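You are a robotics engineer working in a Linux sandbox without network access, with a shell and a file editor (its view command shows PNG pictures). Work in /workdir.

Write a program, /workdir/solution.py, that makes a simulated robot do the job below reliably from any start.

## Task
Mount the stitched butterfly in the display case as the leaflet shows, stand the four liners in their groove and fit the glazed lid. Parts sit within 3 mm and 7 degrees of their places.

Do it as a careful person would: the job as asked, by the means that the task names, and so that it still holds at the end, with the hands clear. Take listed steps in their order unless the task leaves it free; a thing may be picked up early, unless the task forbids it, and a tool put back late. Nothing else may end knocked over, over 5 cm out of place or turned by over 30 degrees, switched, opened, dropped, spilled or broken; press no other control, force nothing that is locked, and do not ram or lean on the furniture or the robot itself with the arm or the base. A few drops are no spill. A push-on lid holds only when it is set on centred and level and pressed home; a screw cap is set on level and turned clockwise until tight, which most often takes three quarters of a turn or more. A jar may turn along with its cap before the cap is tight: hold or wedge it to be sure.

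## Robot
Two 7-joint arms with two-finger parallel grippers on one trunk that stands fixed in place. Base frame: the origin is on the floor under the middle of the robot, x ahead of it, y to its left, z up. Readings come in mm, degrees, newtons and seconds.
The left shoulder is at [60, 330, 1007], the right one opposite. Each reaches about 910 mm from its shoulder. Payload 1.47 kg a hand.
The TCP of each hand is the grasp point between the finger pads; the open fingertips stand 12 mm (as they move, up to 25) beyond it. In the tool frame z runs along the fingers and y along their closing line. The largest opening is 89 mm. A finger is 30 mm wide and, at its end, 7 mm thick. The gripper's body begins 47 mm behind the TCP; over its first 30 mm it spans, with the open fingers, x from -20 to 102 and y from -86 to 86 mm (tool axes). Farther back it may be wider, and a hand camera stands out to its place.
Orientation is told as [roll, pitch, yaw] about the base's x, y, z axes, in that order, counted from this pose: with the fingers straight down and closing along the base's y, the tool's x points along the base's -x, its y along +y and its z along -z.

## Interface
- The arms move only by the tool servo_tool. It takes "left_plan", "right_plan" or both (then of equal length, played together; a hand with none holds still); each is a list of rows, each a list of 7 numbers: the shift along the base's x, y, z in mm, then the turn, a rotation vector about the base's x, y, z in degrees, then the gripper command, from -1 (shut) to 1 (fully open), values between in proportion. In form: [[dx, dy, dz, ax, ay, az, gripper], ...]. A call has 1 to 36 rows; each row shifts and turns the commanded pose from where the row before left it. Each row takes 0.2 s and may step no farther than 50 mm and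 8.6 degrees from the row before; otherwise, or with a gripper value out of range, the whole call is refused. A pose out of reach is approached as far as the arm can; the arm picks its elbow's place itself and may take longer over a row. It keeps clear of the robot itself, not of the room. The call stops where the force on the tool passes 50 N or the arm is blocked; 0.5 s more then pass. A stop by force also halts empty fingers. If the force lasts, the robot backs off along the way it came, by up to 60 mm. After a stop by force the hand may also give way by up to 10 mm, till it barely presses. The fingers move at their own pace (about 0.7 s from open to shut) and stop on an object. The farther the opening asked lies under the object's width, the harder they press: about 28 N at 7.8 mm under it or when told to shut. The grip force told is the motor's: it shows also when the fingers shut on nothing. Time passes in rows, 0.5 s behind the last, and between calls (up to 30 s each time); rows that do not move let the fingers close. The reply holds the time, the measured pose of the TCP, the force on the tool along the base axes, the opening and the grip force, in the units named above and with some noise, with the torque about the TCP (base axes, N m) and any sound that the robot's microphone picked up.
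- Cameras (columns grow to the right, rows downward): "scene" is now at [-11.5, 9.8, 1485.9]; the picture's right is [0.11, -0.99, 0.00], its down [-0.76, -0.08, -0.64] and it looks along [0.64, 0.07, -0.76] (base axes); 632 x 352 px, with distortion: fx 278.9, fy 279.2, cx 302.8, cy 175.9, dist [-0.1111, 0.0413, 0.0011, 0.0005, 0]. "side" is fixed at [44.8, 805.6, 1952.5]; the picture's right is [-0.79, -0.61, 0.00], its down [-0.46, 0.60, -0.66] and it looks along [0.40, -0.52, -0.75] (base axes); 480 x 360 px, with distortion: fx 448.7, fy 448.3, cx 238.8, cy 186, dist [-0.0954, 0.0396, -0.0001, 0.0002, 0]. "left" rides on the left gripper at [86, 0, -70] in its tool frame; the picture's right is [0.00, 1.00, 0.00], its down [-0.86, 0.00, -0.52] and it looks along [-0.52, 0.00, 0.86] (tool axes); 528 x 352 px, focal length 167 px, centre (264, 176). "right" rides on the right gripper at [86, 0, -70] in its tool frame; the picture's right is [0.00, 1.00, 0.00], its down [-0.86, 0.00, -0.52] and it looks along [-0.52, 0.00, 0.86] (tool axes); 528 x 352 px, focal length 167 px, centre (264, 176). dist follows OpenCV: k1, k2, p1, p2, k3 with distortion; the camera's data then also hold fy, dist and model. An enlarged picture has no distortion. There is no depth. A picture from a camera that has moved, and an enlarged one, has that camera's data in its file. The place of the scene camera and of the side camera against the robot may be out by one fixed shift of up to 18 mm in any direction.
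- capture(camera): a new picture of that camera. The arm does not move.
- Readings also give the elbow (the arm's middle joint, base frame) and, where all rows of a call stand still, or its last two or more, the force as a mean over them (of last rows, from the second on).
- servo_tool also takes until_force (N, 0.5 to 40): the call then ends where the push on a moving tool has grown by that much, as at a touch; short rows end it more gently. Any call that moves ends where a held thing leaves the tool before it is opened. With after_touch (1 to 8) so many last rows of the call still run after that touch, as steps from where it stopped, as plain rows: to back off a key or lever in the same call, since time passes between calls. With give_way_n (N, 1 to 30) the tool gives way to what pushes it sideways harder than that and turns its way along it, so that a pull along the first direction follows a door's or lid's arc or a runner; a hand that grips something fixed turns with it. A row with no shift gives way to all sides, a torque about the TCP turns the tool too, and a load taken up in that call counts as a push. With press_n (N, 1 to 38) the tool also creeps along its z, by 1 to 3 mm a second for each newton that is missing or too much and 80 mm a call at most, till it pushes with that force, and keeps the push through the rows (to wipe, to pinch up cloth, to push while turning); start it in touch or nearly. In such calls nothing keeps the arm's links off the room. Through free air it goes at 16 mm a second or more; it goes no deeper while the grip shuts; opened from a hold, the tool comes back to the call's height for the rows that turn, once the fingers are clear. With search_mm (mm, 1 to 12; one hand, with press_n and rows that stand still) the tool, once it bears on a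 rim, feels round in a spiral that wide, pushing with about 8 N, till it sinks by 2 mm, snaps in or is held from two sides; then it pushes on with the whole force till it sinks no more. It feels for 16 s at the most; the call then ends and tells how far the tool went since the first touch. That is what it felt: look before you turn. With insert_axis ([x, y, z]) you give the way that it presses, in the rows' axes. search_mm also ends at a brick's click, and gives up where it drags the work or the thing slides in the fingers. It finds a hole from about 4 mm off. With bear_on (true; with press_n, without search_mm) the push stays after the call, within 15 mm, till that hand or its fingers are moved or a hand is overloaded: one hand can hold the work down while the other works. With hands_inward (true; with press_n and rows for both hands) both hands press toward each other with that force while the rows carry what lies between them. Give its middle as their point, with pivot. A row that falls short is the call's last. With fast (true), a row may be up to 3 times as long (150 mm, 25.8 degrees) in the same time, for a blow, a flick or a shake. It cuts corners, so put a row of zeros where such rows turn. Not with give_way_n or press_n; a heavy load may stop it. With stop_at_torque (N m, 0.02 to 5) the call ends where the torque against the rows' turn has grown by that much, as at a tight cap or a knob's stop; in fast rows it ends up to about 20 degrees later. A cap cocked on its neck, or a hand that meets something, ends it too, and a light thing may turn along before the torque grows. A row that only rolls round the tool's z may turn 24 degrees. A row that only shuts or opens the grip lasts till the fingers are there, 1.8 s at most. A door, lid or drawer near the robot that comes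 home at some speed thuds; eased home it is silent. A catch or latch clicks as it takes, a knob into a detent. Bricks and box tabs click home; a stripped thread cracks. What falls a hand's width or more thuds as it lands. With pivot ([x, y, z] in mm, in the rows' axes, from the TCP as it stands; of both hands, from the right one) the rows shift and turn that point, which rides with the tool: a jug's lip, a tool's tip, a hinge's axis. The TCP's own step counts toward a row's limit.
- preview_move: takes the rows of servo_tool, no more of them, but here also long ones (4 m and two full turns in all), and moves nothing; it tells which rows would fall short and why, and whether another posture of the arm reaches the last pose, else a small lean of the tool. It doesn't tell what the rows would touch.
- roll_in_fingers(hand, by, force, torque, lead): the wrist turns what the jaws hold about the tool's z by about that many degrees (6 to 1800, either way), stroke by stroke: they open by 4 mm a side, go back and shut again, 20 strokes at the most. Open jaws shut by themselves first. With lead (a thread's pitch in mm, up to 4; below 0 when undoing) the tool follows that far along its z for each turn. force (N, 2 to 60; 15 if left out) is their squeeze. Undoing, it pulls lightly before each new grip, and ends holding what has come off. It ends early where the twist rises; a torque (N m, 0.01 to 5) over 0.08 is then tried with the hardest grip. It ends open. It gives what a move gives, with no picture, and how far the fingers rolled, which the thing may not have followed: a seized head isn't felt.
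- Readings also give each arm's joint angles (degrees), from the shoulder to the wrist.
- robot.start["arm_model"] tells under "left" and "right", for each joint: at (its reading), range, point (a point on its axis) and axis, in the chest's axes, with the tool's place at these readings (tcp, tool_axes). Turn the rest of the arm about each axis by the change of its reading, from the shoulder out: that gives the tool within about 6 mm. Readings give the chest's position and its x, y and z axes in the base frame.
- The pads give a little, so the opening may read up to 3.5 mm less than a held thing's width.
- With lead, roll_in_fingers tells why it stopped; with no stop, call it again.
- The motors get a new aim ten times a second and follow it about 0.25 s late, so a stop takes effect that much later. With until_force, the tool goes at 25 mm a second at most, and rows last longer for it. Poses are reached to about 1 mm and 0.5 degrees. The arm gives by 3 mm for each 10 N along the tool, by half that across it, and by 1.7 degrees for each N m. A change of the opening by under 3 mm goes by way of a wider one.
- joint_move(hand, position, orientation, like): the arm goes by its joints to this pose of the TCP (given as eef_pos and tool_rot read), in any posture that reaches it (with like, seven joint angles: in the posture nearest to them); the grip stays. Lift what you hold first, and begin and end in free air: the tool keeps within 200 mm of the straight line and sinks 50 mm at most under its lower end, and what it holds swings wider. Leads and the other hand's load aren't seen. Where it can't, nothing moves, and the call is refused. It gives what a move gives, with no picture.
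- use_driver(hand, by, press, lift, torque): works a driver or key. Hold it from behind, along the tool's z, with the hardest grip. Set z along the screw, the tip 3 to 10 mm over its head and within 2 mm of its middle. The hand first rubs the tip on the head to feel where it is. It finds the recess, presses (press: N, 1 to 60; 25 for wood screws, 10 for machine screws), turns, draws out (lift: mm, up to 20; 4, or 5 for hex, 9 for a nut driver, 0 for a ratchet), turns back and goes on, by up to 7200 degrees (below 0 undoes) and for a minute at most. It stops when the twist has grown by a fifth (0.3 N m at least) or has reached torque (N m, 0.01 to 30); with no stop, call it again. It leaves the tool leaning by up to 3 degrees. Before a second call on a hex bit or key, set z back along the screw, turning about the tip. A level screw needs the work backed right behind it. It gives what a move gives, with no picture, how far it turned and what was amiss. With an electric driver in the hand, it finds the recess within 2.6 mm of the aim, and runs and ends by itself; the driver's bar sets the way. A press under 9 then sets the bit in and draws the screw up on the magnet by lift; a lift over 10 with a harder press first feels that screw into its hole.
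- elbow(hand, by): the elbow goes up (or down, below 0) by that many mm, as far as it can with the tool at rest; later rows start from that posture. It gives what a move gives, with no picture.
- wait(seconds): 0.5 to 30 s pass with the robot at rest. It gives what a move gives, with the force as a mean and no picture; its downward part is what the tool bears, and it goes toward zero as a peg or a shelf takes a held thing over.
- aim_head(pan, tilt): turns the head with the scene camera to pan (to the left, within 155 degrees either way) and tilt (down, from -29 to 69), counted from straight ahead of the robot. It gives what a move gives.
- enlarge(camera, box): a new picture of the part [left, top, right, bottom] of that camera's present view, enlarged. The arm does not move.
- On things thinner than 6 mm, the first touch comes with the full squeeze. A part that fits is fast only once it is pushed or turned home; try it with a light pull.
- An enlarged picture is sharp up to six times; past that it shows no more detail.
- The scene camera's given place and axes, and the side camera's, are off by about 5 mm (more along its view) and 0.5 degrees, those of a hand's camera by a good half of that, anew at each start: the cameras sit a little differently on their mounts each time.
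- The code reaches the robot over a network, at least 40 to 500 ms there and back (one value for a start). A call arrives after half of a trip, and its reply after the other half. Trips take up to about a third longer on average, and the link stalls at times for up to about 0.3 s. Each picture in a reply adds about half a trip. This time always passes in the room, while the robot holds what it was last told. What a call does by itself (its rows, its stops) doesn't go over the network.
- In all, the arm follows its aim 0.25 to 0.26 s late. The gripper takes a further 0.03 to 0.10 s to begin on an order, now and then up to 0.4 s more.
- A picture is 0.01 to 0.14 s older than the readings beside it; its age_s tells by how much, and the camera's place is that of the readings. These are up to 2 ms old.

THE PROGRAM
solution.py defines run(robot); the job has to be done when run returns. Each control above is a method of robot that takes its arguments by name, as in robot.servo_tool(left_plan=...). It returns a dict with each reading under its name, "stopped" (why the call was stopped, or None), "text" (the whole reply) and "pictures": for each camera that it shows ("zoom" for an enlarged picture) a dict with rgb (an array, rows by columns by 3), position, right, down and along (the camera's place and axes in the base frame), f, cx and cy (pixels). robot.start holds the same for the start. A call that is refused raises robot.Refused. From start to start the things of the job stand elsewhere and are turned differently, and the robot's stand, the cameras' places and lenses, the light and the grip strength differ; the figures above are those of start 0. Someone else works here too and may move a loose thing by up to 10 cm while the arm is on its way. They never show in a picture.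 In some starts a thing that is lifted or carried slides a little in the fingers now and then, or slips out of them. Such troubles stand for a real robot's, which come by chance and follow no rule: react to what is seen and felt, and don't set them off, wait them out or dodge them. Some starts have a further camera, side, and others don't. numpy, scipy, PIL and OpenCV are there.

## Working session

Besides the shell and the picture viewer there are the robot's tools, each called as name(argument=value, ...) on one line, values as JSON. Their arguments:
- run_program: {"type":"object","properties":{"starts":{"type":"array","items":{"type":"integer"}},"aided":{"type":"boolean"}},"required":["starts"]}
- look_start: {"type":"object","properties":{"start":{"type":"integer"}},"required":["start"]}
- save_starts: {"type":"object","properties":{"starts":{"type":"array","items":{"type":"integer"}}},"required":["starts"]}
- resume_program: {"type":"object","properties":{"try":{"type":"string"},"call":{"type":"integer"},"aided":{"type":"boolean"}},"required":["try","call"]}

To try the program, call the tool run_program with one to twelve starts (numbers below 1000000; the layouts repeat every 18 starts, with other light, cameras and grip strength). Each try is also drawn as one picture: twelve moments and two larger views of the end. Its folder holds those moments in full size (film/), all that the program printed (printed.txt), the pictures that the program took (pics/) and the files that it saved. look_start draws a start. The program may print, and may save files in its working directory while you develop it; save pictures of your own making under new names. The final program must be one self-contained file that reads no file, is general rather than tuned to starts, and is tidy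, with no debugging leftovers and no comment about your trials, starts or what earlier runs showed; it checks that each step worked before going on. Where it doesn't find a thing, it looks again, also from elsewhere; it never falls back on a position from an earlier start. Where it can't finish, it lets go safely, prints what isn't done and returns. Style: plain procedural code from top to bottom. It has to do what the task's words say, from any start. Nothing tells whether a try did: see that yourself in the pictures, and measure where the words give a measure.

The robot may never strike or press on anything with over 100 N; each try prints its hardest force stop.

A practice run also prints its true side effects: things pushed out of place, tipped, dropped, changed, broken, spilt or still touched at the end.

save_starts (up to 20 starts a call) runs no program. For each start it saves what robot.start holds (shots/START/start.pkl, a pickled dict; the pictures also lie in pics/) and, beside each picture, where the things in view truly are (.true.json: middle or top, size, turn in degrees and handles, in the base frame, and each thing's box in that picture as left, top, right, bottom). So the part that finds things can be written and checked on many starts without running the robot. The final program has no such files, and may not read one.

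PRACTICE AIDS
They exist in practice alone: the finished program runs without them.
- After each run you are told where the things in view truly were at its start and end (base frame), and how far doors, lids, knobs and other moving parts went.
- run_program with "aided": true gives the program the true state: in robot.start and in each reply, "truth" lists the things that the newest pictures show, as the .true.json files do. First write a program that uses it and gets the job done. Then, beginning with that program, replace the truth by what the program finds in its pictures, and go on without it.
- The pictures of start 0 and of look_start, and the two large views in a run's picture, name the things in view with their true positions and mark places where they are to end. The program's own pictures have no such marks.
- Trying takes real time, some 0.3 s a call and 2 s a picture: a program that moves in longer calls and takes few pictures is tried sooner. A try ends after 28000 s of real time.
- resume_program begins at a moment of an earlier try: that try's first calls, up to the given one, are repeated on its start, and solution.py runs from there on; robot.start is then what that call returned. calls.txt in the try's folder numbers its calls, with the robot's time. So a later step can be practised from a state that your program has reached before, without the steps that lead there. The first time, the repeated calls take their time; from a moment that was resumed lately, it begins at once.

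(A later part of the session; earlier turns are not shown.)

```bash
cd /workdir/runs; cut -c1-220 010_start1/log.txt | sed -n 14,60p; echo; cut -c1-220 010_start3/log.txt | sed -n 14,95p
```

```text
[7]  < find_large (735.7,-49.0,734.3|-89.5,0.0) 
[7]  > find_large block right [565.68 -50.5  734.34]
[8]     . r 5 [-178.9  -15.8   -6.4] g89  (495.5,-61.8,902.2|-89.9,25.0) F [-0.6, 0.2, -0.7] M [-0.02, 0.0, 0.0] w 88.5 0.0
[9]     fit block [9] (353.3,-277.7,735.8|179.7,0.0) d [ 6.68 13.67  1.5   0.    0.   -0.32] share 0.96
[9]     fit block [9] (353.3,-277.7,735.8|179.7,0.0) d [-0.  0.  0.  0.  0.  0.] share 0.96
[9]  < find_large (353.3,-277.7,735.8|179.7,0.0) 
[9]  > find_large lid right [ 608.26 -350.14  734.34]
[10]     . r 7 [  59.  -238.1    2. ] g89  (554.5,-298.9,905.4|-90.2,25.0) F [0.3, -0.1, 0.1] M [0.02, 0.02, -0.02] w 88.5 0.1
[11]     T wool pressing mat[890, -470, 746]y-90t0
[11]     fit lid [11] (615.9,-306.6,734.4|-80.6,0.0) d [-1.37  0.19  0.08  0.    0.   -0.6 ] share 0.95
[11]     fit lid [11] (615.9,-306.6,734.4|-80.6,0.0) d [-0. -0. -0.  0.  0. -0.] share 0.95
[11]  < find_large (615.9,-306.6,734.4|-80.6,0.0) 
[11]  > slide lid [right] [(-45.0,-75.0,43.8|90.0,0.0),(0.0,-75.0,43.8|90.0,0.0),(45.0,-75.0,43.8|90.0,0.0)] 9 28 [(368.3,-676.4,734.4|-80.6,0.0)]
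[11]   > take_hold lid right (90.0,-45.0,43.8|-0.0,0.0) 9 28
[12]      . r 7 [  31.8 -103.9 -109.2] g22  (586.6,-401.5,796.9|-80.4,0.1) F [-0.3, 0.6, 0.0] M [0.04, -0.01, -0.04] w 21.7 0.1
[13]      fit lid [13] (613.1,-307.5,734.4|-80.7,0.0) d [ 0.39 -2.94  0.    0.    0.   -0.08] share 0.80
[13]      fit lid [13] (613.1,-307.5,734.4|-80.7,0.0) d [-0.  0.  0.  0.  0.  0.] share 0.80
[14]      . r 3 [-3.3 -2.1 -4.7] g22  (583.1,-403.7,792.1|-80.9,0.5) F [0.1, -0.3, 0.6] M [-0.01, -0.01, 0.04] w 21.7 0.0
[15]      . r 5 [  0.2   0.1 -13.9] g22 {'until_force': 5} (583.8,-404.6,780.6|-80.9,0.1) F [0.6, 0.2, 0.5] M [-0.02, 0.03, -0.03] w 21.7 0.0 stopped in row 5 (right hand): the force on the tool changed by as much as was
[16]      . r 2 [ 0.  0. 30.] g22  (583.5,-404.2,810.2|-80.9,0.1) F [-0.2, -0.1, 0.6] M [0.02, 0.0, 0.0] w 21.7 0.0
[16]   < take_hold False 
[16]   > find_large lid right [ 613.11 -307.48  734.42]
[17]      . r 7 [-39.9  96.8  94.1] g89  (543.2,-306.5,905.2|-89.9,25.1) F [-0.4, -0.2, -0.1] M [0.01, 0.0, 0.01] w 88.5 0.1
[18]      fit lid [18] (616.2,-306.7,734.5|-80.6,0.0) d [-0.96 -0.81  0.13  0.    0.   -0.6 ] share 0.95
[18]      fit lid [18] (616.2,-306.7,734.5|-80.6,0.0) d [ 0. -0. -0.  0.  0.  0.] share 0.95
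[18]   < find_large (616.2,-306.7,734.5|-80.6,0.0) 
[18]   > take_hold lid right (90.0,-45.0,43.8|-0.0,0.0) 9 28
[19]      . r 7 [  43.3  -96.3 -109. ] g22  (587.7,-404.0,794.7|-80.7,0.2) F [0.6, -1.2, -0.1] M [-0.03, 0.03, 0.02] w 22.5 0.0
[20]      fit lid [20] (613.1,-307.3,734.5|-80.8,0.0) d [ 0.09 -3.13  0.    0.    0.   -0.17] share 0.80
[20]      fit lid [20] (613.1,-307.3,734.5|-80.8,0.0) d [-0. -0.  0.  0.  0. -0.] share 0.80
[21]      . r 3 [-4.6  0.7 -2.5] g22  (582.5,-403.7,792.4|-80.7,0.2) F [0.6, -0.1, 0.0] M [0.02, 0.02, 0.01] w 22.5 0.1
[22]      . r 5 [  0.6   0.4 -14.1] g22 {'until_force': 5} (583.1,-402.9,780.6|-80.7,0.3) F [-0.1, -0.9, 2.6] M [0.06, 0.07, 0.03] w 22.5 0.2
[23]      . r 3 [0. 0. 0.] g0  (583.8,-403.1,780.9|-80.7,0.4) F [-0.2, 0.2, 3.4] M [0.04, -0.3, 0.04] w 8.9 28.0
[23]   < take_hold True 
[24]     . r 36 [ -98.9 -149.3    0. ] g0 {'until_force': 15} (486.5,-550.5,780.6|-80.8,0.2) F [-0.5, 1.3, 3.9] M [0.04, -0.01, -0.11] w 8.9 27.6
[25]     . r 36 [ -98.9 -149.3    0. ] g0 {'until_force': 15} (388.2,-697.8,779.5|-80.6,0.8) F [0.8, 1.0, 4.3] M [-0.01, -0.24, 0.05] w 8.9 27.7
[26]     . r 18 [-46.7 -70.5   0. ] g0 {'until_force': 15} (342.4,-767.6,778.9|-80.7,0.5) F [0.0, -0.5, 0.4] M [0.05, -0.06, -0.02] w 8.9 28.0
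[27]     . r 3 [0. 0. 0.] g17  (342.4,-767.6,779.0|-80.7,0.5) F [0.5, 1.0, 0.2] M [0.0, 0.01, 0.0] w 16.8 0.1 heard: thud
[28]     . r 3 [ 0.  0. 45.] g17  (343.0,-767.8,824.4|-80.7,0.5) F [1.0, 0.4, 0.5] M [-0.01, -0.03, -0.02] w 16.8 0.1
[29]     T glazed lid[363, -692, 14]y82t180
[29]     fit lid [29] (364.1,-664.5,734.5|-90.3,0.0) d [-8.33 -6.37  0.    0.    0.   -9.51] share 0.14
[29]     fit lid [29] (364.1,-664.4,734.5|-90.3,0.0) d [-0.09  0.01  0.    0.    0.   -0.  ] share 0.14
[29]   > find_large lid right [ 371.74 -671.68  734.47]
[30]      . r 7 [-40.8  96.2  80. ] g89  (301.7,-671.8,903.8|-89.9,24.7) F [-0.5, -0.3, -1.0] M [0.0, -0.03, -0.02] w 89.0 0.1
[31]      fit lid [31] (180.6,-465.1,735.1|-89.5,0.0) d [-2.54 -3.13  0.78  0.    0.    0.49] share 0.04
[31]      fit lid [31] (180.8,-465.1,735.3|-89.5,0.0) d [ 0.    0.14  0.19  0.    0.   -0.04] share 0.04
[31]      fit lid [31] (276.4,-878.0,735.0|-102.2,0.0) d [  2.34 -11.38   0.63   0.     0.   -12.2 ] share 0.14

[7]  < find_large (733.1,-26.6,739.4|-90.5,0.0) 
[7]  > find_large block right [563.14 -25.07 739.4 ]
[8]     . r 6 [-183.3  -16.8   -0.6] g89  (479.4,-53.6,910.5|-90.1,25.2) F [-0.4, -0.6, -0.2] M [-0.01, 0.0, 0.01] w 88.7 0.0
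[9]     fit block [9] (586.5,168.9,726.3|-173.5,0.0) d [ -2.49 -16.89 -13.07   0.     0.     6.53] share 0.95
[9]     fit block [9] (586.5,168.8,726.3|-173.5,0.0) d [ 0.01  0.08  0.01  0.    0.   -0.05] share 0.96
[9]  < find_large (586.5,168.8,726.3|-173.5,0.0) 
[9]  > find_large lid right [ 600.5  -325.41  739.4 ]
[10]     . r 8 [  48.2 -295.1   -0.4] g89  (528.6,-349.1,909.3|-89.8,25.1) F [0.4, 0.1, -0.7] M [-0.03, -0.02, -0.01] w 88.7 0.0
[11]     T wool pressing mat[890, -470, 746]y-90t0
[11]     fit lid [11] (601.8,-338.5,739.9|-109.3,0.0) d [-2.    1.23  0.54  0.    0.    0.71] share 0.95
[11]     fit lid [11] (601.8,-338.5,739.9|-109.3,0.0) d [-0. -0.  0.  0.  0. -0.] share 0.95
[11]  < find_large (601.8,-338.5,739.9|-109.3,0.0) 
[11]  > slide lid [right] [(-45.0,-75.0,43.8|90.0,0.0),(0.0,-75.0,43.8|90.0,0.0),(45.0,-75.0,43.8|90.0,0.0)] 9 28 [(601.5,-454.1,739.9|-109.3,0.0)]
[11]   > take_hold lid right (-45.0,-75.0,43.8|90.0,0.0) 9 28
[12]      . r 14 [  17.3   77.8 -107.6] g22  (544.7,-271.0,802.5|-19.2,0.4) F [-0.2, 0.1, -0.3] M [0.01, -0.01, -0.04] w 21.6 0.1
[13]      fit lid [13] (598.4,-337.5,739.9|-109.4,0.0) d [ 0.11 -3.57  0.    0.    0.   -0.09] share 0.97
[13]      fit lid [13] (598.4,-337.5,739.9|-109.4,0.0) d [0. 0. 0. 0. 0. 0.] share 0.97
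[14]      . r 3 [-2.1  0.9 -4.8] g22  (542.9,-270.1,797.7|-19.2,0.3) F [-0.6, 0.0, -0.6] M [0.01, -0.02, 0.0] w 21.6 0.1
[15]      . r 5 [ -0.3  -0.  -14. ] g22 {'until_force': 5} (542.1,-270.5,783.1|-19.7,0.4) F [-0.5, -0.3, 0.3] M [0.01, 0.0, 0.0] w 21.6 0.0
[16]      . r 3 [0. 0. 0.] g0  (542.6,-270.5,783.3|-19.8,0.4) F [0.7, 0.2, 0.5] M [0.1, -0.1, -0.05] w 9.3 27.7
[16]   < take_hold True 
[17]     . r 25 [   2.9 -116.7    0. ] g0 {'until_force': 15} (545.7,-388.0,783.5|-19.8,0.5) F [1.1, 0.5, -0.6] M [0.19, -0.04, 0.01] w 9.3 27.8
[18]     . r 3 [0. 0. 0.] g17  (545.6,-387.8,783.5|-19.8,0.5) F [-0.9, 0.6, -0.3] M [0.02, -0.02, 0.0] w 16.8 0.1
[19]     . r 3 [ 0.  0. 45.] g17  (545.6,-387.9,828.7|-19.7,0.4) F [0.1, 1.4, 0.9] M [0.02, -0.04, -0.05] w 16.8 0.0
[20]     T glazed lid[601, -457, 754]y-110t0
[20]     fit lid [20] (601.2,-456.1,739.9|-109.8,0.0) d [ 1.23  0.08  0.    0.    0.   -0.46] share 0.94
[20]     fit lid [20] (601.2,-456.1,739.9|-109.8,0.0) d [0. 0. 0. 0. 0. 0.] share 0.94
[20]  > slide block [right] [(0.0,-18.0,54.7|90.0,0.0)] 6 42 [(536.3,168.8,726.3|-173.5,0.0),(536.3,-231.7,726.3|-173.5,0.0)]
[20]   > take_hold block right (0.0,-18.0,54.7|90.0,0.0) 6 42
[21]      . r 16 [ 38.9 574.6 -26.6] g19  (580.6,165.9,838.9|-81.2,0.1) F [0.1, 0.4, 0.3] M [0.01, 0.02, -0.02] w 18.7 0.0 right hand out of reach, approached as far as the arm can: row 14 (row 14: the arm is stretched; 
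[22]      T lint roller[760, 460, 766]y-85t0
[22]      fit block [22] (585.4,166.2,726.3|-173.8,0.0) d [ 1.4   2.48  0.    0.    0.   -0.23] share 0.21
[22]      fit block [22] (585.4,165.9,726.3|-173.7,0.0) d [0.04 0.32 0.   0.   0.   0.06] share 0.25
[22]   < take_hold False 
[22]   > find_large block right [586.49 168.81 726.34]
[23]      . r 6 [-62.5   2.2  58.2] g89  (519.0,167.7,897.4|-89.8,24.9) F [-0.3, 0.6, 0.0] M [0.02, 0.01, 0.01] w 88.9 0.0
[24]      fit block [24] (556.3,-43.7,739.7|-97.6,0.0) d [ 8.51 -2.21  0.27  0.    0.   -7.59] share 0.82
[24]      fit block [24] (556.3,-43.7,739.7|-97.6,0.0) d [-0.   -0.01  0.01  0.    0.   -0.01] share 1.00
[24]   < find_large (556.3,-43.7,739.7|-97.6,0.0) 
[24]   > take_hold block right (0.0,-18.0,54.7|90.0,0.0) 6 42
[25]      . r 16 [  19.4 -209.   -82. ] g19  (539.0,-41.3,816.3|-7.7,0.3) F [0.5, 0.8, 0.7] M [-0.01, -0.01, -0.01] w 19.0 0.0
[26]      fit block [26] (556.6,-42.3,739.7|-97.6,0.0) d [-1.41  0.18  0.    0.    0.    0.04] share 0.82
[26]      fit block [26] (553.5,-41.9,739.7|-97.6,0.0) d [ 0.   -3.16  0.    0.    0.   -0.01] share 0.59
[27]      . r 3 [-3.3  1.8 -4.9] g19  (536.1,-39.3,810.8|-7.8,0.3) F [0.2, 0.3, -0.5] M [0.0, -0.01, -0.01] w 19.0 0.0
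[28]      . r 6 [ -0.4  -0.2 -16.4] g19 {'until_force': 5} (534.9,-39.6,794.4|-7.2,0.3) F [-0.3, 0.4, 0.0] M [0.01, 0.02, 0.03] w 19.0 0.0
[29]      . r 3 [0. 0. 0.] g0  (535.2,-39.6,794.6|-7.3,0.2) F [0.6, -0.1, 0.0] M [-0.01, -0.03, -0.03] w 6.0 27.3
[29]   < take_hold True 
[30]     . r 36 [ -0.8 177.4   0. ] g0 {'until_force': 15} (535.3,136.8,794.6|-66.8,0.1) F [0.1, -1.5, 0.9] M [-0.04, -0.02, -0.02] w 6.0 26.3
[31]     . r 36 [ -0.2 -79.3   0. ] g0 {'until_force': 15} (535.4,57.7,794.5|-83.2,0.6) F [-0.2, 0.6, -0.9] M [0.03, -0.02, 0.03] w 6.0 27.7
[32]     . r 36 [   0. -178.    0.] g0 {'until_force': 15} (534.8,-118.3,794.6|-83.2,0.5) F [0.4, 0.1, -0.4] M [0.0, -0.01, -0.02] w 6.0 27.6
[33]     . r 20 [  0.  -93.9   0. ] g0 {'until_force': 15} (535.1,-211.2,794.6|-83.2,0.5) F [0.3, -1.0, -0.8] M [0.03, -0.01, -0.01] w 6.0 27.5
[34]     . r 3 [0. 0. 0.] g14  (535.1,-210.9,794.6|-83.2,0.5) F [-0.1, 0.1, 0.0] M [0.02, -0.03, 0.02] w 14.0 0.1
[35]     . r 3 [ 0.  0. 45.] g14  (534.9,-211.2,839.9|-83.2,0.5) F [-0.4, 0.6, 0.2] M [-0.01, -0.01, 0.01] w 14.0 0.0
[36]     T display case[733, -27, 756]y-92t0 hind wing[600, 276, 755]y-87t0 fore wing[690, 294, 759]y-87t0 hind wing[592, 407, 755]y-86t0 fore wing[684, 397, 759]y-87t0 butterfly body[600, 342, 763]y-86t0 long liner[542,
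[36]     fit block [36] (539.1,-226.4,739.7|-173.4,0.0) d [-2.09 -2.65  0.    0.    0.    0.02] share 0.77
[36]     fit block [36] (539.1,-227.0,739.7|-173.4,0.0) d [0.   0.67 0.   0.   0.   0.07] share 0.97
[36]  > slide case pic [(-45.0,-75.0,46.8|90.0,0.0),(0.0,-75.0,46.8|90.0,0.0),(45.0,-75.0,46.8|90.0,0.0)] 10 32 [(593.1,-34.6,739.4|-90.5,0.0)]
[36]   > take_hold case right (-45.0,-75.0,46.8|90.0,0.0) 10 32
[37]      . r 13 [123.6 230.3 -34.7] g23  (657.8,20.2,805.3|-0.5,0.2) F [0.0, 0.6, 0.0] M [0.03, -0.03, 0.0] w 22.7 0.1
[38]      T embroidery hoop[804, 239, 744]y-20t0 embroidery hoop[973, 252, 744]y40t0
[38]      fit case [38] (732.0,-26.6,739.4|-91.8,0.0) d [ 0.02 -1.1   0.    0.    0.   -1.29] share 0.95
[38]      fit case [38] (732.0,-26.6,739.4|-91.8,0.0) d [ 0. -0.  0.  0.  0.  0.] share 0.95
[39]      . r 3 [ 0.7  0.5 -4.1] g23  (659.1,20.1,801.1|-1.5,0.1) F [-0.8, -0.3, -0.6] M [0.02, -0.01, 0.0] w 22.7 0.1
[40]      . r 5 [ -0.6   0.6 -14.9] g23 {'until_force': 5} (657.9,19.8,786.5|-2.0,0.2) F [0.6, 1.1, -0.4] M [0.0, 0.01, 0.0] w 22.7 0.2
[41]      . r 3 [0. 0. 0.] g1  (658.4,20.1,786.9|-1.9,0.1) F [0.9, 0.3, 1.5] M [0.01, 0.05, 0.03] w 10.1 27.7
[41]   < take_hold True 
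[42]     . r 30 [-139.9   -9.7    0. ] g1 {'until_force': 15} (519.1,11.7,787.1|-0.9,0.2) F [1.5, -0.2, 2.1] M [0.04, -0.08, 0.07] w 10.1 27.6
[43]     . r 3 [0. 0. 0.] g18  (518.6,11.5,786.2|-0.9,0.1) F [-0.4, -0.1, -0.3] M [0.04, -0.01, 0.02] w 17.7 0.0
[44]     . r 3 [ 0.  0. 45.] g18  (518.7,11.0,832.1|-0.9,0.1) F [-0.3, 0.3, 0.2] M [0.0, 0.01, 0.0] w 17.7 0.0
[45]     T display case[593, -35, 756]y-91t0
[45]     fit case [45] (592.4,-33.7,739.4|-91.1,0.0) d [ 0.22 -1.34  0.    0.    0.   -0.28] share 0.90
[45]     fit case [45] (592.4,-33.7,739.4|-91.1,0.0) d [-0.01  0.01  0.    0.    0.   -0.  ] share 0.90
[45]  > calibrate
[46]     . r 2 [ 0.   0.  77.3] g18  (519.4,11.1,909.4|-0.9,0.1) F [0.8, -0.6, -0.4] M [0.01, -0.02, 0.0] w 17.7 0.0
[47]     . joint_move  [-21.5, -31.5, 0.8, 137.3, 0.8, 74.1, -20.9]
[48]     . l 15 [ 215.2 -505.1 -201. ] g89  (576.6,-65.7,819.2|-29.8,0.2) F [0.6, 0.3, 0.8] M [-0.03, 0.02, -0.01] w 88.9 0.2
[50]     . l 11 [-36.9  31.3 120.9] g89  (538.9,-33.7,940.3|-89.9,10.0) F [-0.1, 0.2, -0.8] M [0.02, 0.0, -0.01] w 88.9 0.1
[52]     . l 8 [ -58.6   -0.7 -127.4] g89  (481.1,-35.3,812.6|-89.9,49.9) F [-0.1, 0.1, -0.8] M [0.01, 0.01, -0.04] w 88.9 0.0
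[54]     . l 13 [79.7 19.   6.4] g89  (560.3,-15.3,818.6|-120.2,0.1) F [-0.2, 0.3, 0.4] M [-0.01, 0.02, -0.01] w 88.9 0.1
[56]     . l 16 [48.  27.5 25.6] g89  (606.9,12.3,844.0|160.1,25.2) F [-0.4, 0.2, 0.3] M [0.0, 0.03, 0.0] w 88.9 0.0
[58]     . l 2 [ 0.   0.  65.4] g89  (606.9,12.6,909.2|160.1,25.2) F [-0.4, -0.4, -0.1] M [0.04, 0.02, -0.03] w 88.9 0.0
[59]     . joint_move  [-21.9, -31.6, 1.4, 137.3, 0.8, 74.0, -20.9]
```

View /workdir/runs/010_start1/film.png

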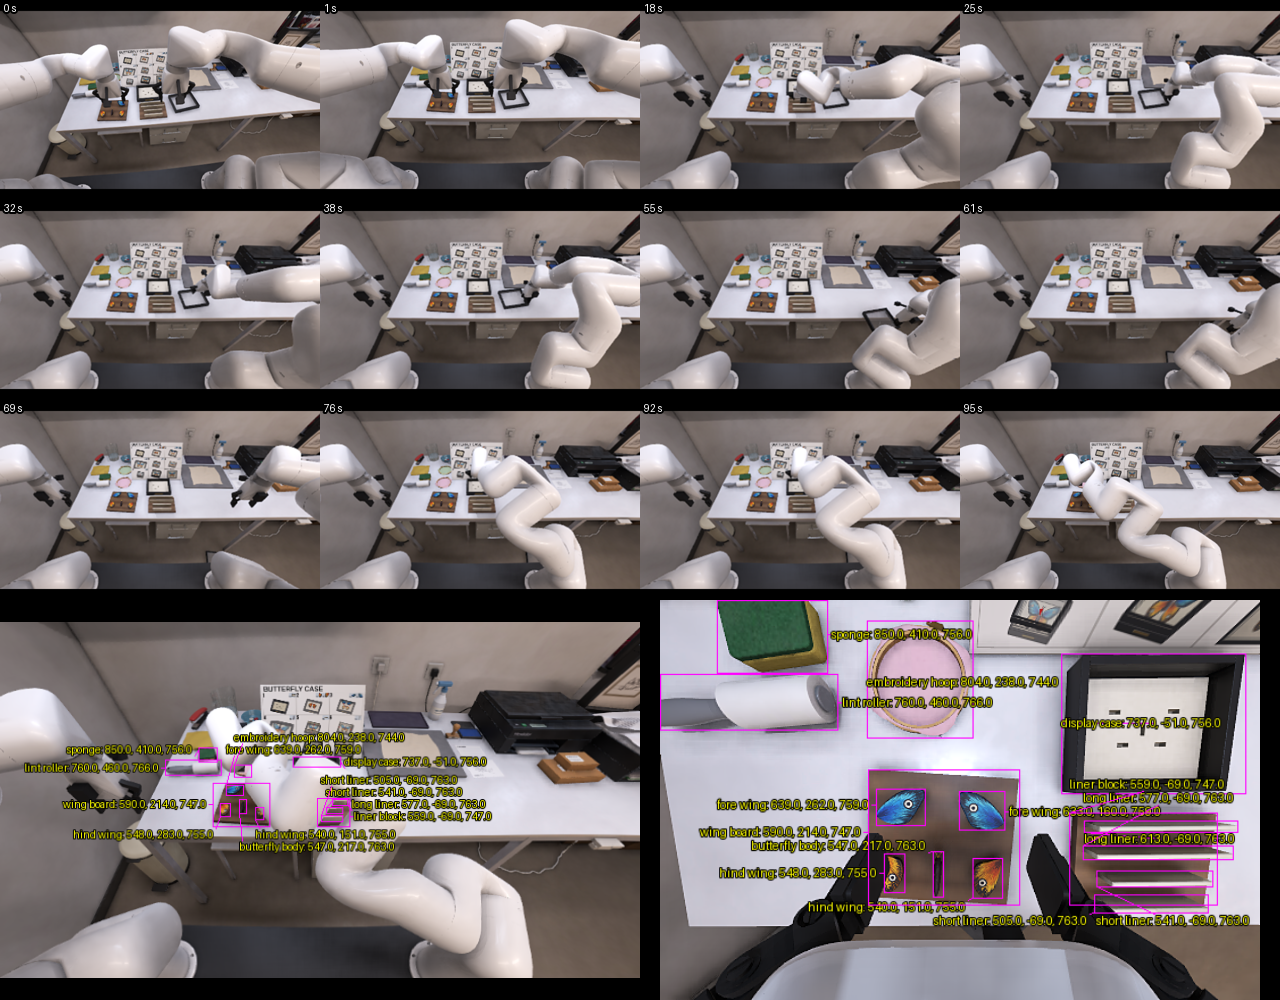

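```bash
cd /workdir/runs; cut -c1-250 010_start3/log.txt | sed -n '/> mount/,$p' | grep -v "fit case"; echo; cut -c1-250 010_start8/log.txt | sed -n '/> mount \[right fore/,$p' | grep -v "fit case"
```

```text
[72] > mount [left hind wing,right hind wing]
[72]  > find_part [left hind wing,right hind wing]
[73]     . l 8 [ 187.9 -226.   -59.4] g89  (546.6,214.7,959.4|-90.0,24.8) F [0.1, 0.3, 0.0] M [-0.02, -0.01, -0.02] w 88.9 0.0
[74]   > identify_wing [left hind wing,right hind wing] (594.4,408.5,739.4|-180.0,0.0)
[75]      . l 7 [  -1.3  185.9 -141.1] g89  (546.2,400.0,818.1|-81.6,30.1) F [0.5, 0.4, -0.9] M [-0.01, 0.0, 0.01] w 88.9 0.1
[77]      . l 5 [50.7  8.2 20. ] g89  (596.2,407.9,838.4|-81.6,10.0) F [0.1, 0.1, 0.0] M [-0.02, -0.02, 0.02] w 88.9 0.1
[78]    > surface [pic,pic] (594.4,408.5,761.4|-180.0,0.0) arr
[78]    < surface (594.4,408.5,764.6|-180.0,0.2) 
[78]    > read_wing pic (594.4,408.5,764.6|-180.0,0.2) [left hind wing,right hind wing]
[78]    < read_wing [right hind wing,(593.7,405.5,745.6|-85.8,0.2)] 
[78]   < identify_wing [right hind wing,(593.7,405.5,745.6|-85.8,0.2)] 
[78]  < find_part [right hind wing,(593.7,405.5,745.6|-85.8,0.2)] 
[78]  > take_hold right hind wing left (0.9,5.2,35.8|8.5,0.0) 35 19
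[79]     . l 4 [  2.7  -2.9 -40.5] g48  (598.1,404.8,798.5|-77.2,0.1) F [0.2, -0.1, -0.2] M [0.01, 0.01, 0.01] w 47.8 0.0
[80]     T folded fabric[970, 490, 748]y-87t0
[80]   > follow_wing right hind wing (593.7,405.5,745.6|-85.8,0.2) pic
[80]   < follow_wing (593.7,405.2,746.0|-85.8,0.1) 
[81]     . l 3 [ 0.9 -0.2 -4.2] g48  (599.6,404.8,794.3|-77.2,0.1) F [-0.1, 0.0, 0.1] M [0.01, 0.04, 0.03] w 47.8 0.1
[82]     . l 5 [ -0.6  -0.2 -12.5] g48 {'until_force': 5} (599.8,404.1,781.4|-77.2,0.1) F [0.6, -0.3, 0.2] M [-0.01, -0.01, 0.0] w 47.8 0.0
[83]     . l 3 [0. 0. 0.] g26  (599.9,404.8,781.7|-77.2,0.4) F [0.1, 0.1, 0.0] M [-0.04, 0.01, -0.02] w 34.8 21.6
[83]  < take_hold True 
[84]    . l 5 [ 0.  0. 14.] g26  (599.5,404.5,796.4|-77.2,0.4) F [0.8, -0.5, -0.7] M [-0.02, -0.02, -0.04] w 34.8 22.2
[84]  > insert right hind wing left (-1.7,-6.2,-35.7|-8.6,0.3)
[85]     . l 21 [ -18.6 -465.4   -1.3] g26  (579.4,-61.4,793.6|-82.3,0.3) F [0.2, 0.4, -0.3] M [0.0, -0.01, 0.02] w 34.8 22.1
[85]   > watch right hind wing left (-1.7,-6.2,-35.7|-8.6,0.3)
[86]      T hind wing[600, 275, 755]y-87t0 hind wing[572, -60, 768]y-92t3 fore wing[685, 396, 759]y-87t0 butterfly body[600, 341, 763]y-86t0 embroidery hoop[805, 238, 744]y-20t0 wing board[642, 343, 747]y-87t0
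[87]    > follow_wing right hind wing (573.7,-62.2,757.8|-90.8,0.0) pic
[87]    < follow_wing (573.4,-60.7,758.4|-91.3,3.3) 
[87]   < watch (-3.2,-6.3,-35.0|-9.1,3.3) [ -3.2   -6.3  -35.02  -0.49   3.28  -9.08]
[88]     . l 2 [1.8 1.  0.9] g26  (581.0,-60.2,795.2|-81.5,3.3) F [-0.3, 0.2, -1.1] M [0.03, 0.03, 0.0] w 34.8 22.9
[88]   > watch right hind wing left (-3.2,-6.3,-35.0|-9.1,3.3)
[89]      T hind wing[574, -60, 770]y-91t0
[90]    > follow_wing right hind wing (575.7,-61.5,760.0|-90.6,0.1) pic
[90]    < follow_wing (575.6,-61.5,759.9|-90.5,0.1) 
[90]   < watch (-3.2,-6.3,-35.1|-9.0,3.3) [ -3.21  -6.34 -35.07  -0.49   3.28  -9.03]
[91]     . l 3 [ 0.3 -0.2 -5.1] g26  (581.5,-60.0,789.8|-81.5,3.3) F [-0.2, 0.0, -0.2] M [-0.01, 0.0, 0.0] w 34.8 22.1
[92]     . l 3 [-0.2 -0.4  0.3] g26  (581.6,-60.0,789.9|-81.5,3.2) F [0.2, 0.2, 0.1] M [-0.01, -0.04, -0.01] w 34.8 22.4
[93]     . l 3 [-0.3 -0.4  0.2] g26  (581.2,-61.3,790.9|-81.5,3.3) F [-0.2, 0.0, 0.5] M [-0.02, 0.02, 0.03] w 34.8 22.8
[94]     . l 3 [ 0.1  0.9 -0.8] g26  (581.3,-60.2,789.8|-81.5,3.3) F [-0.1, 0.3, 0.7] M [-0.01, 0.01, -0.02] w 34.8 22.6
[95]     . l 9 [  0.    0.  -12.2] g26 {'until_force': 9} (581.7,-60.2,788.1|-81.5,3.2) F [-0.5, 0.6, 1.2] M [0.03, 0.02, -0.04] w 34.8 22.2 stopped in row 6 (left hand): the force on the tool changed by as much as was asked; the commanded pose now l
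[96]     . l 1 [0.  0.  6.5] g26  (581.6,-60.3,794.4|-81.5,3.3) F [-0.4, 0.2, -0.5] M [-0.03, 0.02, 0.02] w 34.8 22.3
[96]  > insert right hind wing left (-1.7,-6.2,-35.7|-8.6,0.3)
[97]     . l 2 [-0.5 -0.7  0.7] g26  (581.7,-60.8,795.6|-82.3,0.3) F [-0.1, -0.1, -0.7] M [0.01, 0.03, -0.03] w 34.8 22.6
[97]   > watch right hind wing left (-1.7,-6.2,-35.7|-8.6,0.3)
[98]      T display case[594, -35, 756]y-91t0 hind wing[575, -60, 770]y-92t3
[99]      T hind wing[575, -59, 770]y-92t3
[99]    > follow_wing right hind wing (576.2,-61.9,759.7|-90.9,0.3) pic
[99]    < follow_wing (575.9,-60.4,760.4|-91.4,3.0) 
[99]   < watch (-3.2,-6.3,-35.0|-9.1,3.3) [ -3.19  -6.26 -34.99  -0.44   3.23  -9.07]
[100]     . l 2 [ 0.  -0.  -1.1] g26  (581.3,-60.6,794.0|-81.5,3.3) F [0.4, 0.8, -0.6] M [0.01, -0.03, -0.01] w 34.8 22.5
[100]   > watch right hind wing left (-3.2,-6.3,-35.0|-9.1,3.3)
[101]      T hind wing[574, -61, 769]y-91t0
[102]    > follow_wing right hind wing (575.7,-62.2,759.0|-90.5,0.2) pic
[102]    < follow_wing (575.7,-62.2,759.0|-90.5,0.1) 
[102]   < watch (-3.2,-6.3,-35.0|-9.0,3.3) [ -3.21  -6.26 -34.99  -0.43   3.29  -9.03]
[103]     . l 3 [ 0.4 -0.2 -4. ] g26  (582.1,-60.8,790.3|-81.5,3.2) F [-0.1, 0.1, 0.2] M [0.03, -0.01, 0.0] w 34.8 22.6
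[104]     . l 3 [-0.4 -0.  -0.3] g26  (582.0,-60.5,790.1|-81.5,3.2) F [-0.7, -0.3, 0.2] M [0.0, 0.0, -0.01] w 34.8 22.7
[105]     . l 9 [  0.    0.  -12.6] g26 {'until_force': 9} (581.7,-61.4,788.7|-81.5,3.3) F [0.0, 0.3, 0.1] M [0.0, -0.03, -0.01] w 34.8 22.2 stopped in row 7 (left hand): the force on the tool changed by as much as was asked; the commanded pose now l
[106]     . l 1 [0.  0.  5.8] g26  (581.7,-61.2,794.1|-81.5,3.3) F [-1.2, 0.3, -0.7] M [-0.01, 0.0, 0.0] w 34.8 22.5
[106]  > insert right hind wing left (-1.7,-6.2,-35.7|-8.6,0.3)
[107]     . l 2 [-0.1 -0.2  1. ] g26  (581.2,-61.4,795.8|-82.0,0.5) F [0.6, -0.2, 0.0] M [0.0, -0.01, 0.01] w 34.8 22.4
[107]   > watch right hind wing left (-1.7,-6.2,-35.7|-8.6,0.3)
[108]      T hind wing[574, -60, 770]y-91t3
[109]    > follow_wing right hind wing (575.9,-62.2,760.2|-90.6,0.1) pic
[109]    < follow_wing (575.6,-60.7,760.9|-91.0,3.4) 
[109]   < watch (-3.2,-6.3,-35.0|-9.1,3.3) [ -3.21  -6.29 -35.01  -0.42   3.28  -9.05]
[110]     . l 2 [ 0.8  0.3 -1.3] g26  (581.9,-61.0,794.5|-81.2,3.4) F [0.0, 0.8, -0.7] M [0.04, 0.0, -0.01] w 34.8 22.3
[110]   > watch right hind wing left (-3.2,-6.3,-35.0|-9.1,3.3)
[111]      T hind wing[575, -61, 769]y-91t0
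[112]    > follow_wing right hind wing (576.1,-62.5,759.1|-90.2,0.3) pic
[112]    < follow_wing (576.1,-62.5,759.1|-90.2,0.4) 
[112]   < watch (-3.2,-6.3,-35.0|-9.0,3.3) [ -3.2   -6.31 -35.03  -0.46   3.27  -9.04]
[113]     . l 3 [ 0.1 -0.1 -4.5] g26  (582.4,-61.1,789.9|-81.7,3.5) F [0.4, -0.2, 0.4] M [0.02, 0.0, -0.05] w 34.8 22.2
[114]     . l 3 [-0.4 -0.   0.1] g26  (582.4,-61.2,789.8|-81.2,3.4) F [0.2, -0.2, -0.5] M [-0.02, -0.03, -0.05] w 34.8 22.5
[115]     . l 9 [  0.    0.  -12.3] g26 {'until_force': 9} (582.6,-61.0,788.1|-81.2,3.4) F [0.5, -0.2, 0.6] M [0.02, 0.0, -0.01] w 34.8 22.1 stopped in row 7 (left hand): the force on the tool changed by as much as was asked; the commanded pose now l
[116]     . l 1 [0.  0.  6.4] g26  (582.2,-60.6,794.7|-81.2,3.4) F [0.5, -0.4, 0.1] M [0.0, -0.02, 0.01] w 34.8 22.7
[117]    . l 3 [0. 0. 0.] g40  (582.0,-60.5,795.2|-81.2,3.1) F [0.4, 0.0, -0.7] M [-0.03, 0.02, 0.02] w 39.8 0.0
[118]    . l 5 [ 0.  0. 25.] g40  (581.7,-61.2,819.5|-81.1,3.1) F [0.1, 0.3, -0.2] M [0.0, 0.0, 0.0] w 39.8 0.0

[176] > mount [right fore wing]
[176]  > find_part [right fore wing]
[177]     . l 8 [-14.4 251.   99.6] g89  (526.5,245.2,960.8|-89.8,25.3) F [0.0, 0.4, -0.1] M [0.02, 0.0, 0.01] w 88.4 0.0
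[178]   > identify_wing [right fore wing] (603.6,337.0,739.5|-40.0,0.0)
[179]      . l 6 [  26.5   91.3 -135.8] g89  (551.8,335.8,823.2|-89.1,29.9) F [0.5, -0.3, 0.6] M [0.0, 0.02, 0.01] w 88.4 0.0
[181]      . l 5 [53.2  1.3 21.9] g89  (604.6,336.0,845.7|-89.3,9.6) F [0.2, 0.1, 0.4] M [-0.01, -0.01, 0.01] w 88.4 0.0
[182]    > surface [pic,pic] (603.6,337.0,768.5|-40.0,0.0) arr
[182]    < surface (603.6,337.0,772.2|-40.0,0.3) 
[182]    > read_wing pic (603.6,337.0,772.2|-40.0,0.3) [right fore wing]
[182]    < read_wing [right fore wing,(603.2,336.4,746.2|-91.4,0.3)] 
[182]   < identify_wing [right fore wing,(603.2,336.4,746.2|-91.4,0.3)] 
[182]  < find_part [right fore wing,(603.2,336.4,746.2|-91.4,0.3)] 
[182]  > take_hold right fore wing left (-0.2,-2.7,44.7|-48.0,0.0) 37.50 26
[183]     . l 10 [ -4.4   0.7 -40.4] g51  (601.2,338.2,802.0|-139.5,0.5) F [0.2, 0.3, 0.6] M [0.0, -0.02, 0.01] w 50.4 0.1
[184]   > follow_wing right fore wing (603.2,336.4,746.2|-91.4,0.3) pic
[184]   < follow_wing (603.0,336.4,746.6|-91.4,0.1) 
[185]     . l 3 [-0.9 -1.5 -0.3] g51  (600.7,336.7,802.4|-139.4,0.2) F [0.3, 1.0, 0.1] M [0.01, -0.03, -0.01] w 50.4 0.1
[186]     . l 4 [ -0.4  -0.  -11.2] g51 {'until_force': 5} (600.1,335.3,792.4|-139.4,0.2) F [-0.2, 0.5, 0.5] M [0.01, -0.03, 0.0] w 50.4 0.1
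[187]     . l 3 [0. 0. 0.] g28  (600.2,335.4,792.5|-139.4,0.3) F [0.3, 0.9, 0.3] M [0.01, 0.01, -0.03] w 37.9 19.0
[187]  < take_hold True 
[188]    . l 5 [ 0.  0. 14.] g28  (600.7,334.7,806.8|-139.4,0.2) F [0.0, -0.2, 0.3] M [-0.02, 0.02, -0.03] w 37.9 18.5
[188]  > insert right fore wing left (-2.5,1.0,-45.9|48.0,0.2)
[189]     . l 18 [  12.4 -379.2   -1.4] g28  (613.4,-33.5,840.1|-134.7,0.3) F [0.2, 0.2, -0.3] M [0.04, -0.06, -0.02] w 37.9 18.8 left hand out of reach, approached as far as the arm can: row 15 (row 15: joint 1 at its end (1 is at the shoulder); sho
[189]   > watch right fore wing left (-2.5,1.0,-45.9|48.0,0.2)
[190]      T fore wing[617, -32, 807]y-84t1
[191]      T fore wing[617, -32, 808]y-84t1
[191]    > follow_wing right fore wing (615.3,-30.9,794.4|-86.6,0.3) pic
[191]    < follow_wing (615.6,-32.6,794.3|-85.5,1.0) 
[191]   < watch (-1.5,2.5,-46.0|49.1,0.6) [ -1.48   2.46 -46.04   0.6   -0.14  49.12]
[192]     . l 8 [ -0.3  -9.4 -39.1] g28  (613.5,-32.9,837.5|-134.7,0.4) F [-0.4, 0.0, -0.3] M [-0.03, 0.0, 0.01] w 37.9 18.9 left hand out of reach, approached as far as the arm can: row 1 (row 1: joint 1 at its end (1 is at the shoulder); short by 3
[193]     . l 7 [ -0.4 -10.  -36.5] g28  (613.6,-33.0,825.6|-134.7,0.2) F [0.3, 0.6, 0.2] M [-0.02, -0.04, 0.02] w 37.9 18.7 left hand out of reach, approached as far as the arm can: row 3 (row 3: joint 1 at its end (1 is at the shoulder); short by 8
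[194]     . l 6 [ -0.5  -9.9 -24.6] g28  (614.4,-33.3,822.3|-134.7,0.2) F [1.0, -0.3, 0.0] M [-0.01, -0.02, 0.03] w 37.9 18.6 left hand out of reach, approached as far as the arm can: row 1 (row 1: joint 1 at its end (1 is at the shoulder); short by 
[195]     . l 5 [ -1.3  -9.6 -21.3] g28  (614.6,-33.3,819.3|-134.7,0.2) F [0.5, 0.1, 0.3] M [0.0, 0.0, -0.01] w 37.9 18.7 left hand out of reach, approached as far as the arm can: row 1 (row 1: joint 1 at its end (1 is at the shoulder); short by 6.0 
[196]     . l 5 [ -1.5  -9.6 -18.3] g28  (615.6,-33.0,817.3|-134.7,0.2) F [-0.2, -0.3, 0.4] M [-0.01, 0.06, 0.0] w 37.9 18.8 left hand out of reach, approached as far as the arm can: row 1 (row 1: joint 1 at its end (1 is at the shoulder); short by 4
[197]     . l 5 [ -2.5  -9.9 -16.3] g28  (614.3,-33.2,815.4|-134.7,0.2) F [0.2, -1.0, 0.7] M [-0.02, 0.0, 0.01] w 37.9 18.4 left hand out of reach, approached as far as the arm can: row 1 (row 1: joint 1 at its end (1 is at the shoulder); short by 4.
[198]     . l 18 [  0.    0.  -26.9] g28 {'until_force': 9} (614.3,-32.9,800.4|-134.6,0.0) F [0.0, -0.5, 0.0] M [0.02, 0.02, -0.01] w 37.9 18.7 stopped in row 16 (left hand): the force on the tool changed by as much as was asked; the commanded pose n
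[199]     . l 1 [0.  0.  5.1] g28  (613.5,-34.2,805.8|-134.6,0.0) F [-0.3, 0.8, 0.3] M [0.01, 0.01, -0.01] w 37.9 18.4
[199]  > insert right fore wing left (-2.5,1.0,-45.9|48.0,0.2)
[200]     . l 6 [ -0.7 -10.4  -0.4] g28  (613.5,-32.9,840.8|-134.6,0.1) F [0.3, -0.3, 0.5] M [-0.02, -0.01, 0.03] w 37.9 18.5 left hand out of reach, approached as far as the arm can: row 3 (row 3: joint 1 at its end (1 is at the shoulder); short by 
[200]   > watch right fore wing left (-2.5,1.0,-45.9|48.0,0.2)
[202]    > follow_wing right fore wing (614.8,-31.1,794.7|-86.6,0.1) pic
[202]    < follow_wing (615.0,-32.9,794.7|-85.4,0.6) 
[202]   < watch (-1.4,2.5,-45.9|49.2,0.5) [ -1.44   2.49 -45.94   0.48  -0.15  49.16]
[203]     . l 8 [ -0.5  -9.9 -39.9] g28  (613.7,-33.2,826.4|-134.6,0.0) F [0.2, -0.3, -0.2] M [0.01, -0.01, 0.04] w 37.9 18.6 left hand out of reach, approached as far as the arm can: row 3 (row 3: joint 1 at its end (1 is at the shoulder); short by 
[204]     . l 6 [ -0.7  -9.6 -25.5] g28  (613.4,-33.5,822.7|-134.6,0.0) F [-1.3, -0.3, 0.9] M [-0.02, -0.04, 0.01] w 37.9 19.4 left hand out of reach, approached as far as the arm can: row 1 (row 1: joint 1 at its end (1 is at the shoulder); short by
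[205]     . l 5 [ -0.4  -9.3 -21.8] g28  (613.3,-34.1,820.1|-134.6,0.1) F [0.6, -0.3, 0.8] M [-0.03, 0.02, -0.02] w 37.9 19.2 left hand out of reach, approached as far as the arm can: row 1 (row 1: joint 1 at its end (1 is at the shoulder); short by 
[206]     . l 5 [ -0.3  -8.7 -19.2] g28  (613.3,-34.3,819.0|-134.6,0.0) F [0.9, 0.0, -0.1] M [-0.01, 0.03, -0.02] w 37.9 18.6 left hand out of reach, approached as far as the arm can: row 1 (row 1: joint 1 at its end (1 is at the shoulder); short by 
[207]     . l 5 [ -0.3  -8.5 -18.1] g28  (613.3,-34.4,817.8|-134.6,0.1) F [0.1, 0.3, 0.1] M [-0.03, -0.01, -0.02] w 37.9 19.4 left hand out of reach, approached as far as the arm can: row 1 (row 1: joint 1 at its end (1 is at the shoulder); short by 
[208]     . l 5 [ -0.3  -8.4 -16.9] g28  (613.3,-35.4,815.5|-134.6,0.0) F [0.9, 0.1, -0.1] M [-0.01, -0.01, 0.02] w 37.9 18.6 left hand out of reach, approached as far as the arm can: row 1 (row 1: joint 1 at its end (1 is at the shoulder); short by 
[209]     . l 19 [  0.    0.  -27.1] g28 {'until_force': 9} (612.7,-34.8,800.3|-134.9,0.2) F [-0.3, -0.1, 0.1] M [0.01, 0.01, -0.02] w 37.9 18.4 stopped in row 17 (left hand): the force on the tool changed by as much as was asked; the commanded pose 
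[210]     . l 1 [0.  0.  5.1] g28  (613.2,-35.6,805.8|-134.9,0.2) F [-0.1, 0.5, 0.4] M [-0.02, 0.07, 0.02] w 37.9 19.6
[210]  > insert right fore wing left (-2.5,1.0,-45.9|48.0,0.2)
[211]     . l 6 [-0.4 -9.  -0.4] g28  (613.1,-34.6,823.3|-134.9,0.2) F [-0.1, -0.1, -0.1] M [0.03, -0.02, 0.04] w 37.9 18.8 left hand out of reach, approached as far as the arm can: row 2 (row 2: joint 1 at its end (1 is at the shoulder); short by 17
[211]   > watch right fore wing left (-2.5,1.0,-45.9|48.0,0.2)
[212]      T fore wing[616, -33, 790]y-85t1
[213]    > follow_wing right fore wing (614.6,-32.4,777.4|-86.9,0.3) pic
[213]    < follow_wing (615.0,-34.2,777.4|-85.7,0.6) 
[213]   < watch (-1.5,2.6,-45.9|49.2,0.6) [ -1.54   2.6  -45.87   0.62   0.04  49.16]
[214]     . l 5 [ -0.   -8.1 -22.4] g28  (613.5,-34.8,818.9|-134.9,0.2) F [-0.4, -0.1, -0.1] M [-0.02, 0.0, -0.01] w 37.9 18.8 left hand out of reach, approached as far as the arm can: row 1 (row 1: joint 1 at its end (1 is at the shoulder); short by
[215]     . l 5 [ -0.4  -7.9 -18. ] g28  (613.7,-34.8,815.5|-134.9,0.2) F [-0.5, 0.4, 0.4] M [0.0, -0.02, 0.06] w 37.9 19.2 left hand out of reach, approached as far as the arm can: row 1 (row 1: joint 1 at its end (1 is at the shoulder); short by 4.
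[216]     . l 5 [ -0.6  -7.9 -14.6] g28  (613.8,-35.6,813.0|-134.9,0.2) F [0.1, 0.2, 0.3] M [0.0, -0.03, 0.02] w 37.9 18.8 left hand out of reach, approached as far as the arm can: row 1 (row 1: joint 1 at its end (1 is at the shoulder); short by 4.0
[217]     . l 4 [ -0.7  -7.1 -12.1] g28  (613.9,-35.5,812.1|-134.9,0.2) F [-0.9, -0.4, -0.3] M [-0.05, -0.01, -0.01] w 37.9 18.7 left hand out of reach, approached as far as the arm can: row 1 (row 1: joint 1 at its end (1 is at the shoulder); short 
[218]     . l 4 [ -0.8  -7.2 -11.2] g28  (612.4,-36.0,809.5|-134.9,0.2) F [0.6, 0.2, 0.7] M [0.02, -0.02, -0.01] w 37.9 18.8 left hand out of reach, approached as far as the arm can: row 1 (row 1: joint 1 at its end (1 is at the shoulder); short by 5
[219]     . l 4 [ 0.7 -6.7 -8.6] g28  (612.9,-35.5,809.8|-134.9,0.2) F [0.4, -0.1, -0.4] M [0.03, -0.01, -0.01] w 37.9 18.9 left hand out of reach, approached as far as the arm can: row 1 (row 1: joint 1 at its end (1 is at the shoulder); short by 5.
[220]     . l 15 [  0.    0.  -21.5] g28 {'until_force': 9} (613.7,-36.6,800.4|-134.9,0.2) F [-0.3, -0.6, 0.9] M [0.0, -0.01, 0.01] w 37.9 18.8 stopped in row 11 (left hand): the force on the tool changed by as much as was asked; the commanded pose n
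[221]     . l 1 [0.  0.  4.9] g28  (613.8,-36.3,805.4|-134.9,0.2) F [0.4, 0.9, 0.2] M [-0.02, 0.02, 0.01] w 37.9 19.4
[222]    . l 3 [0. 0. 0.] g42  (613.9,-36.3,805.4|-134.9,0.2) F [0.6, 0.3, -0.3] M [-0.02, -0.03, 0.01] w 42.8 0.1
[223]    . l 5 [ 0.  0. 25.] g42  (613.5,-34.7,815.7|-134.9,0.2) F [0.4, -0.1, 0.6] M [-0.01, 0.02, -0.04] w 42.8 0.1 left hand out of reach, approached as far as the arm can: row 3 (row 3: joint 1 at its end (1 is at the shoulder); short by 4.0 mm a
```

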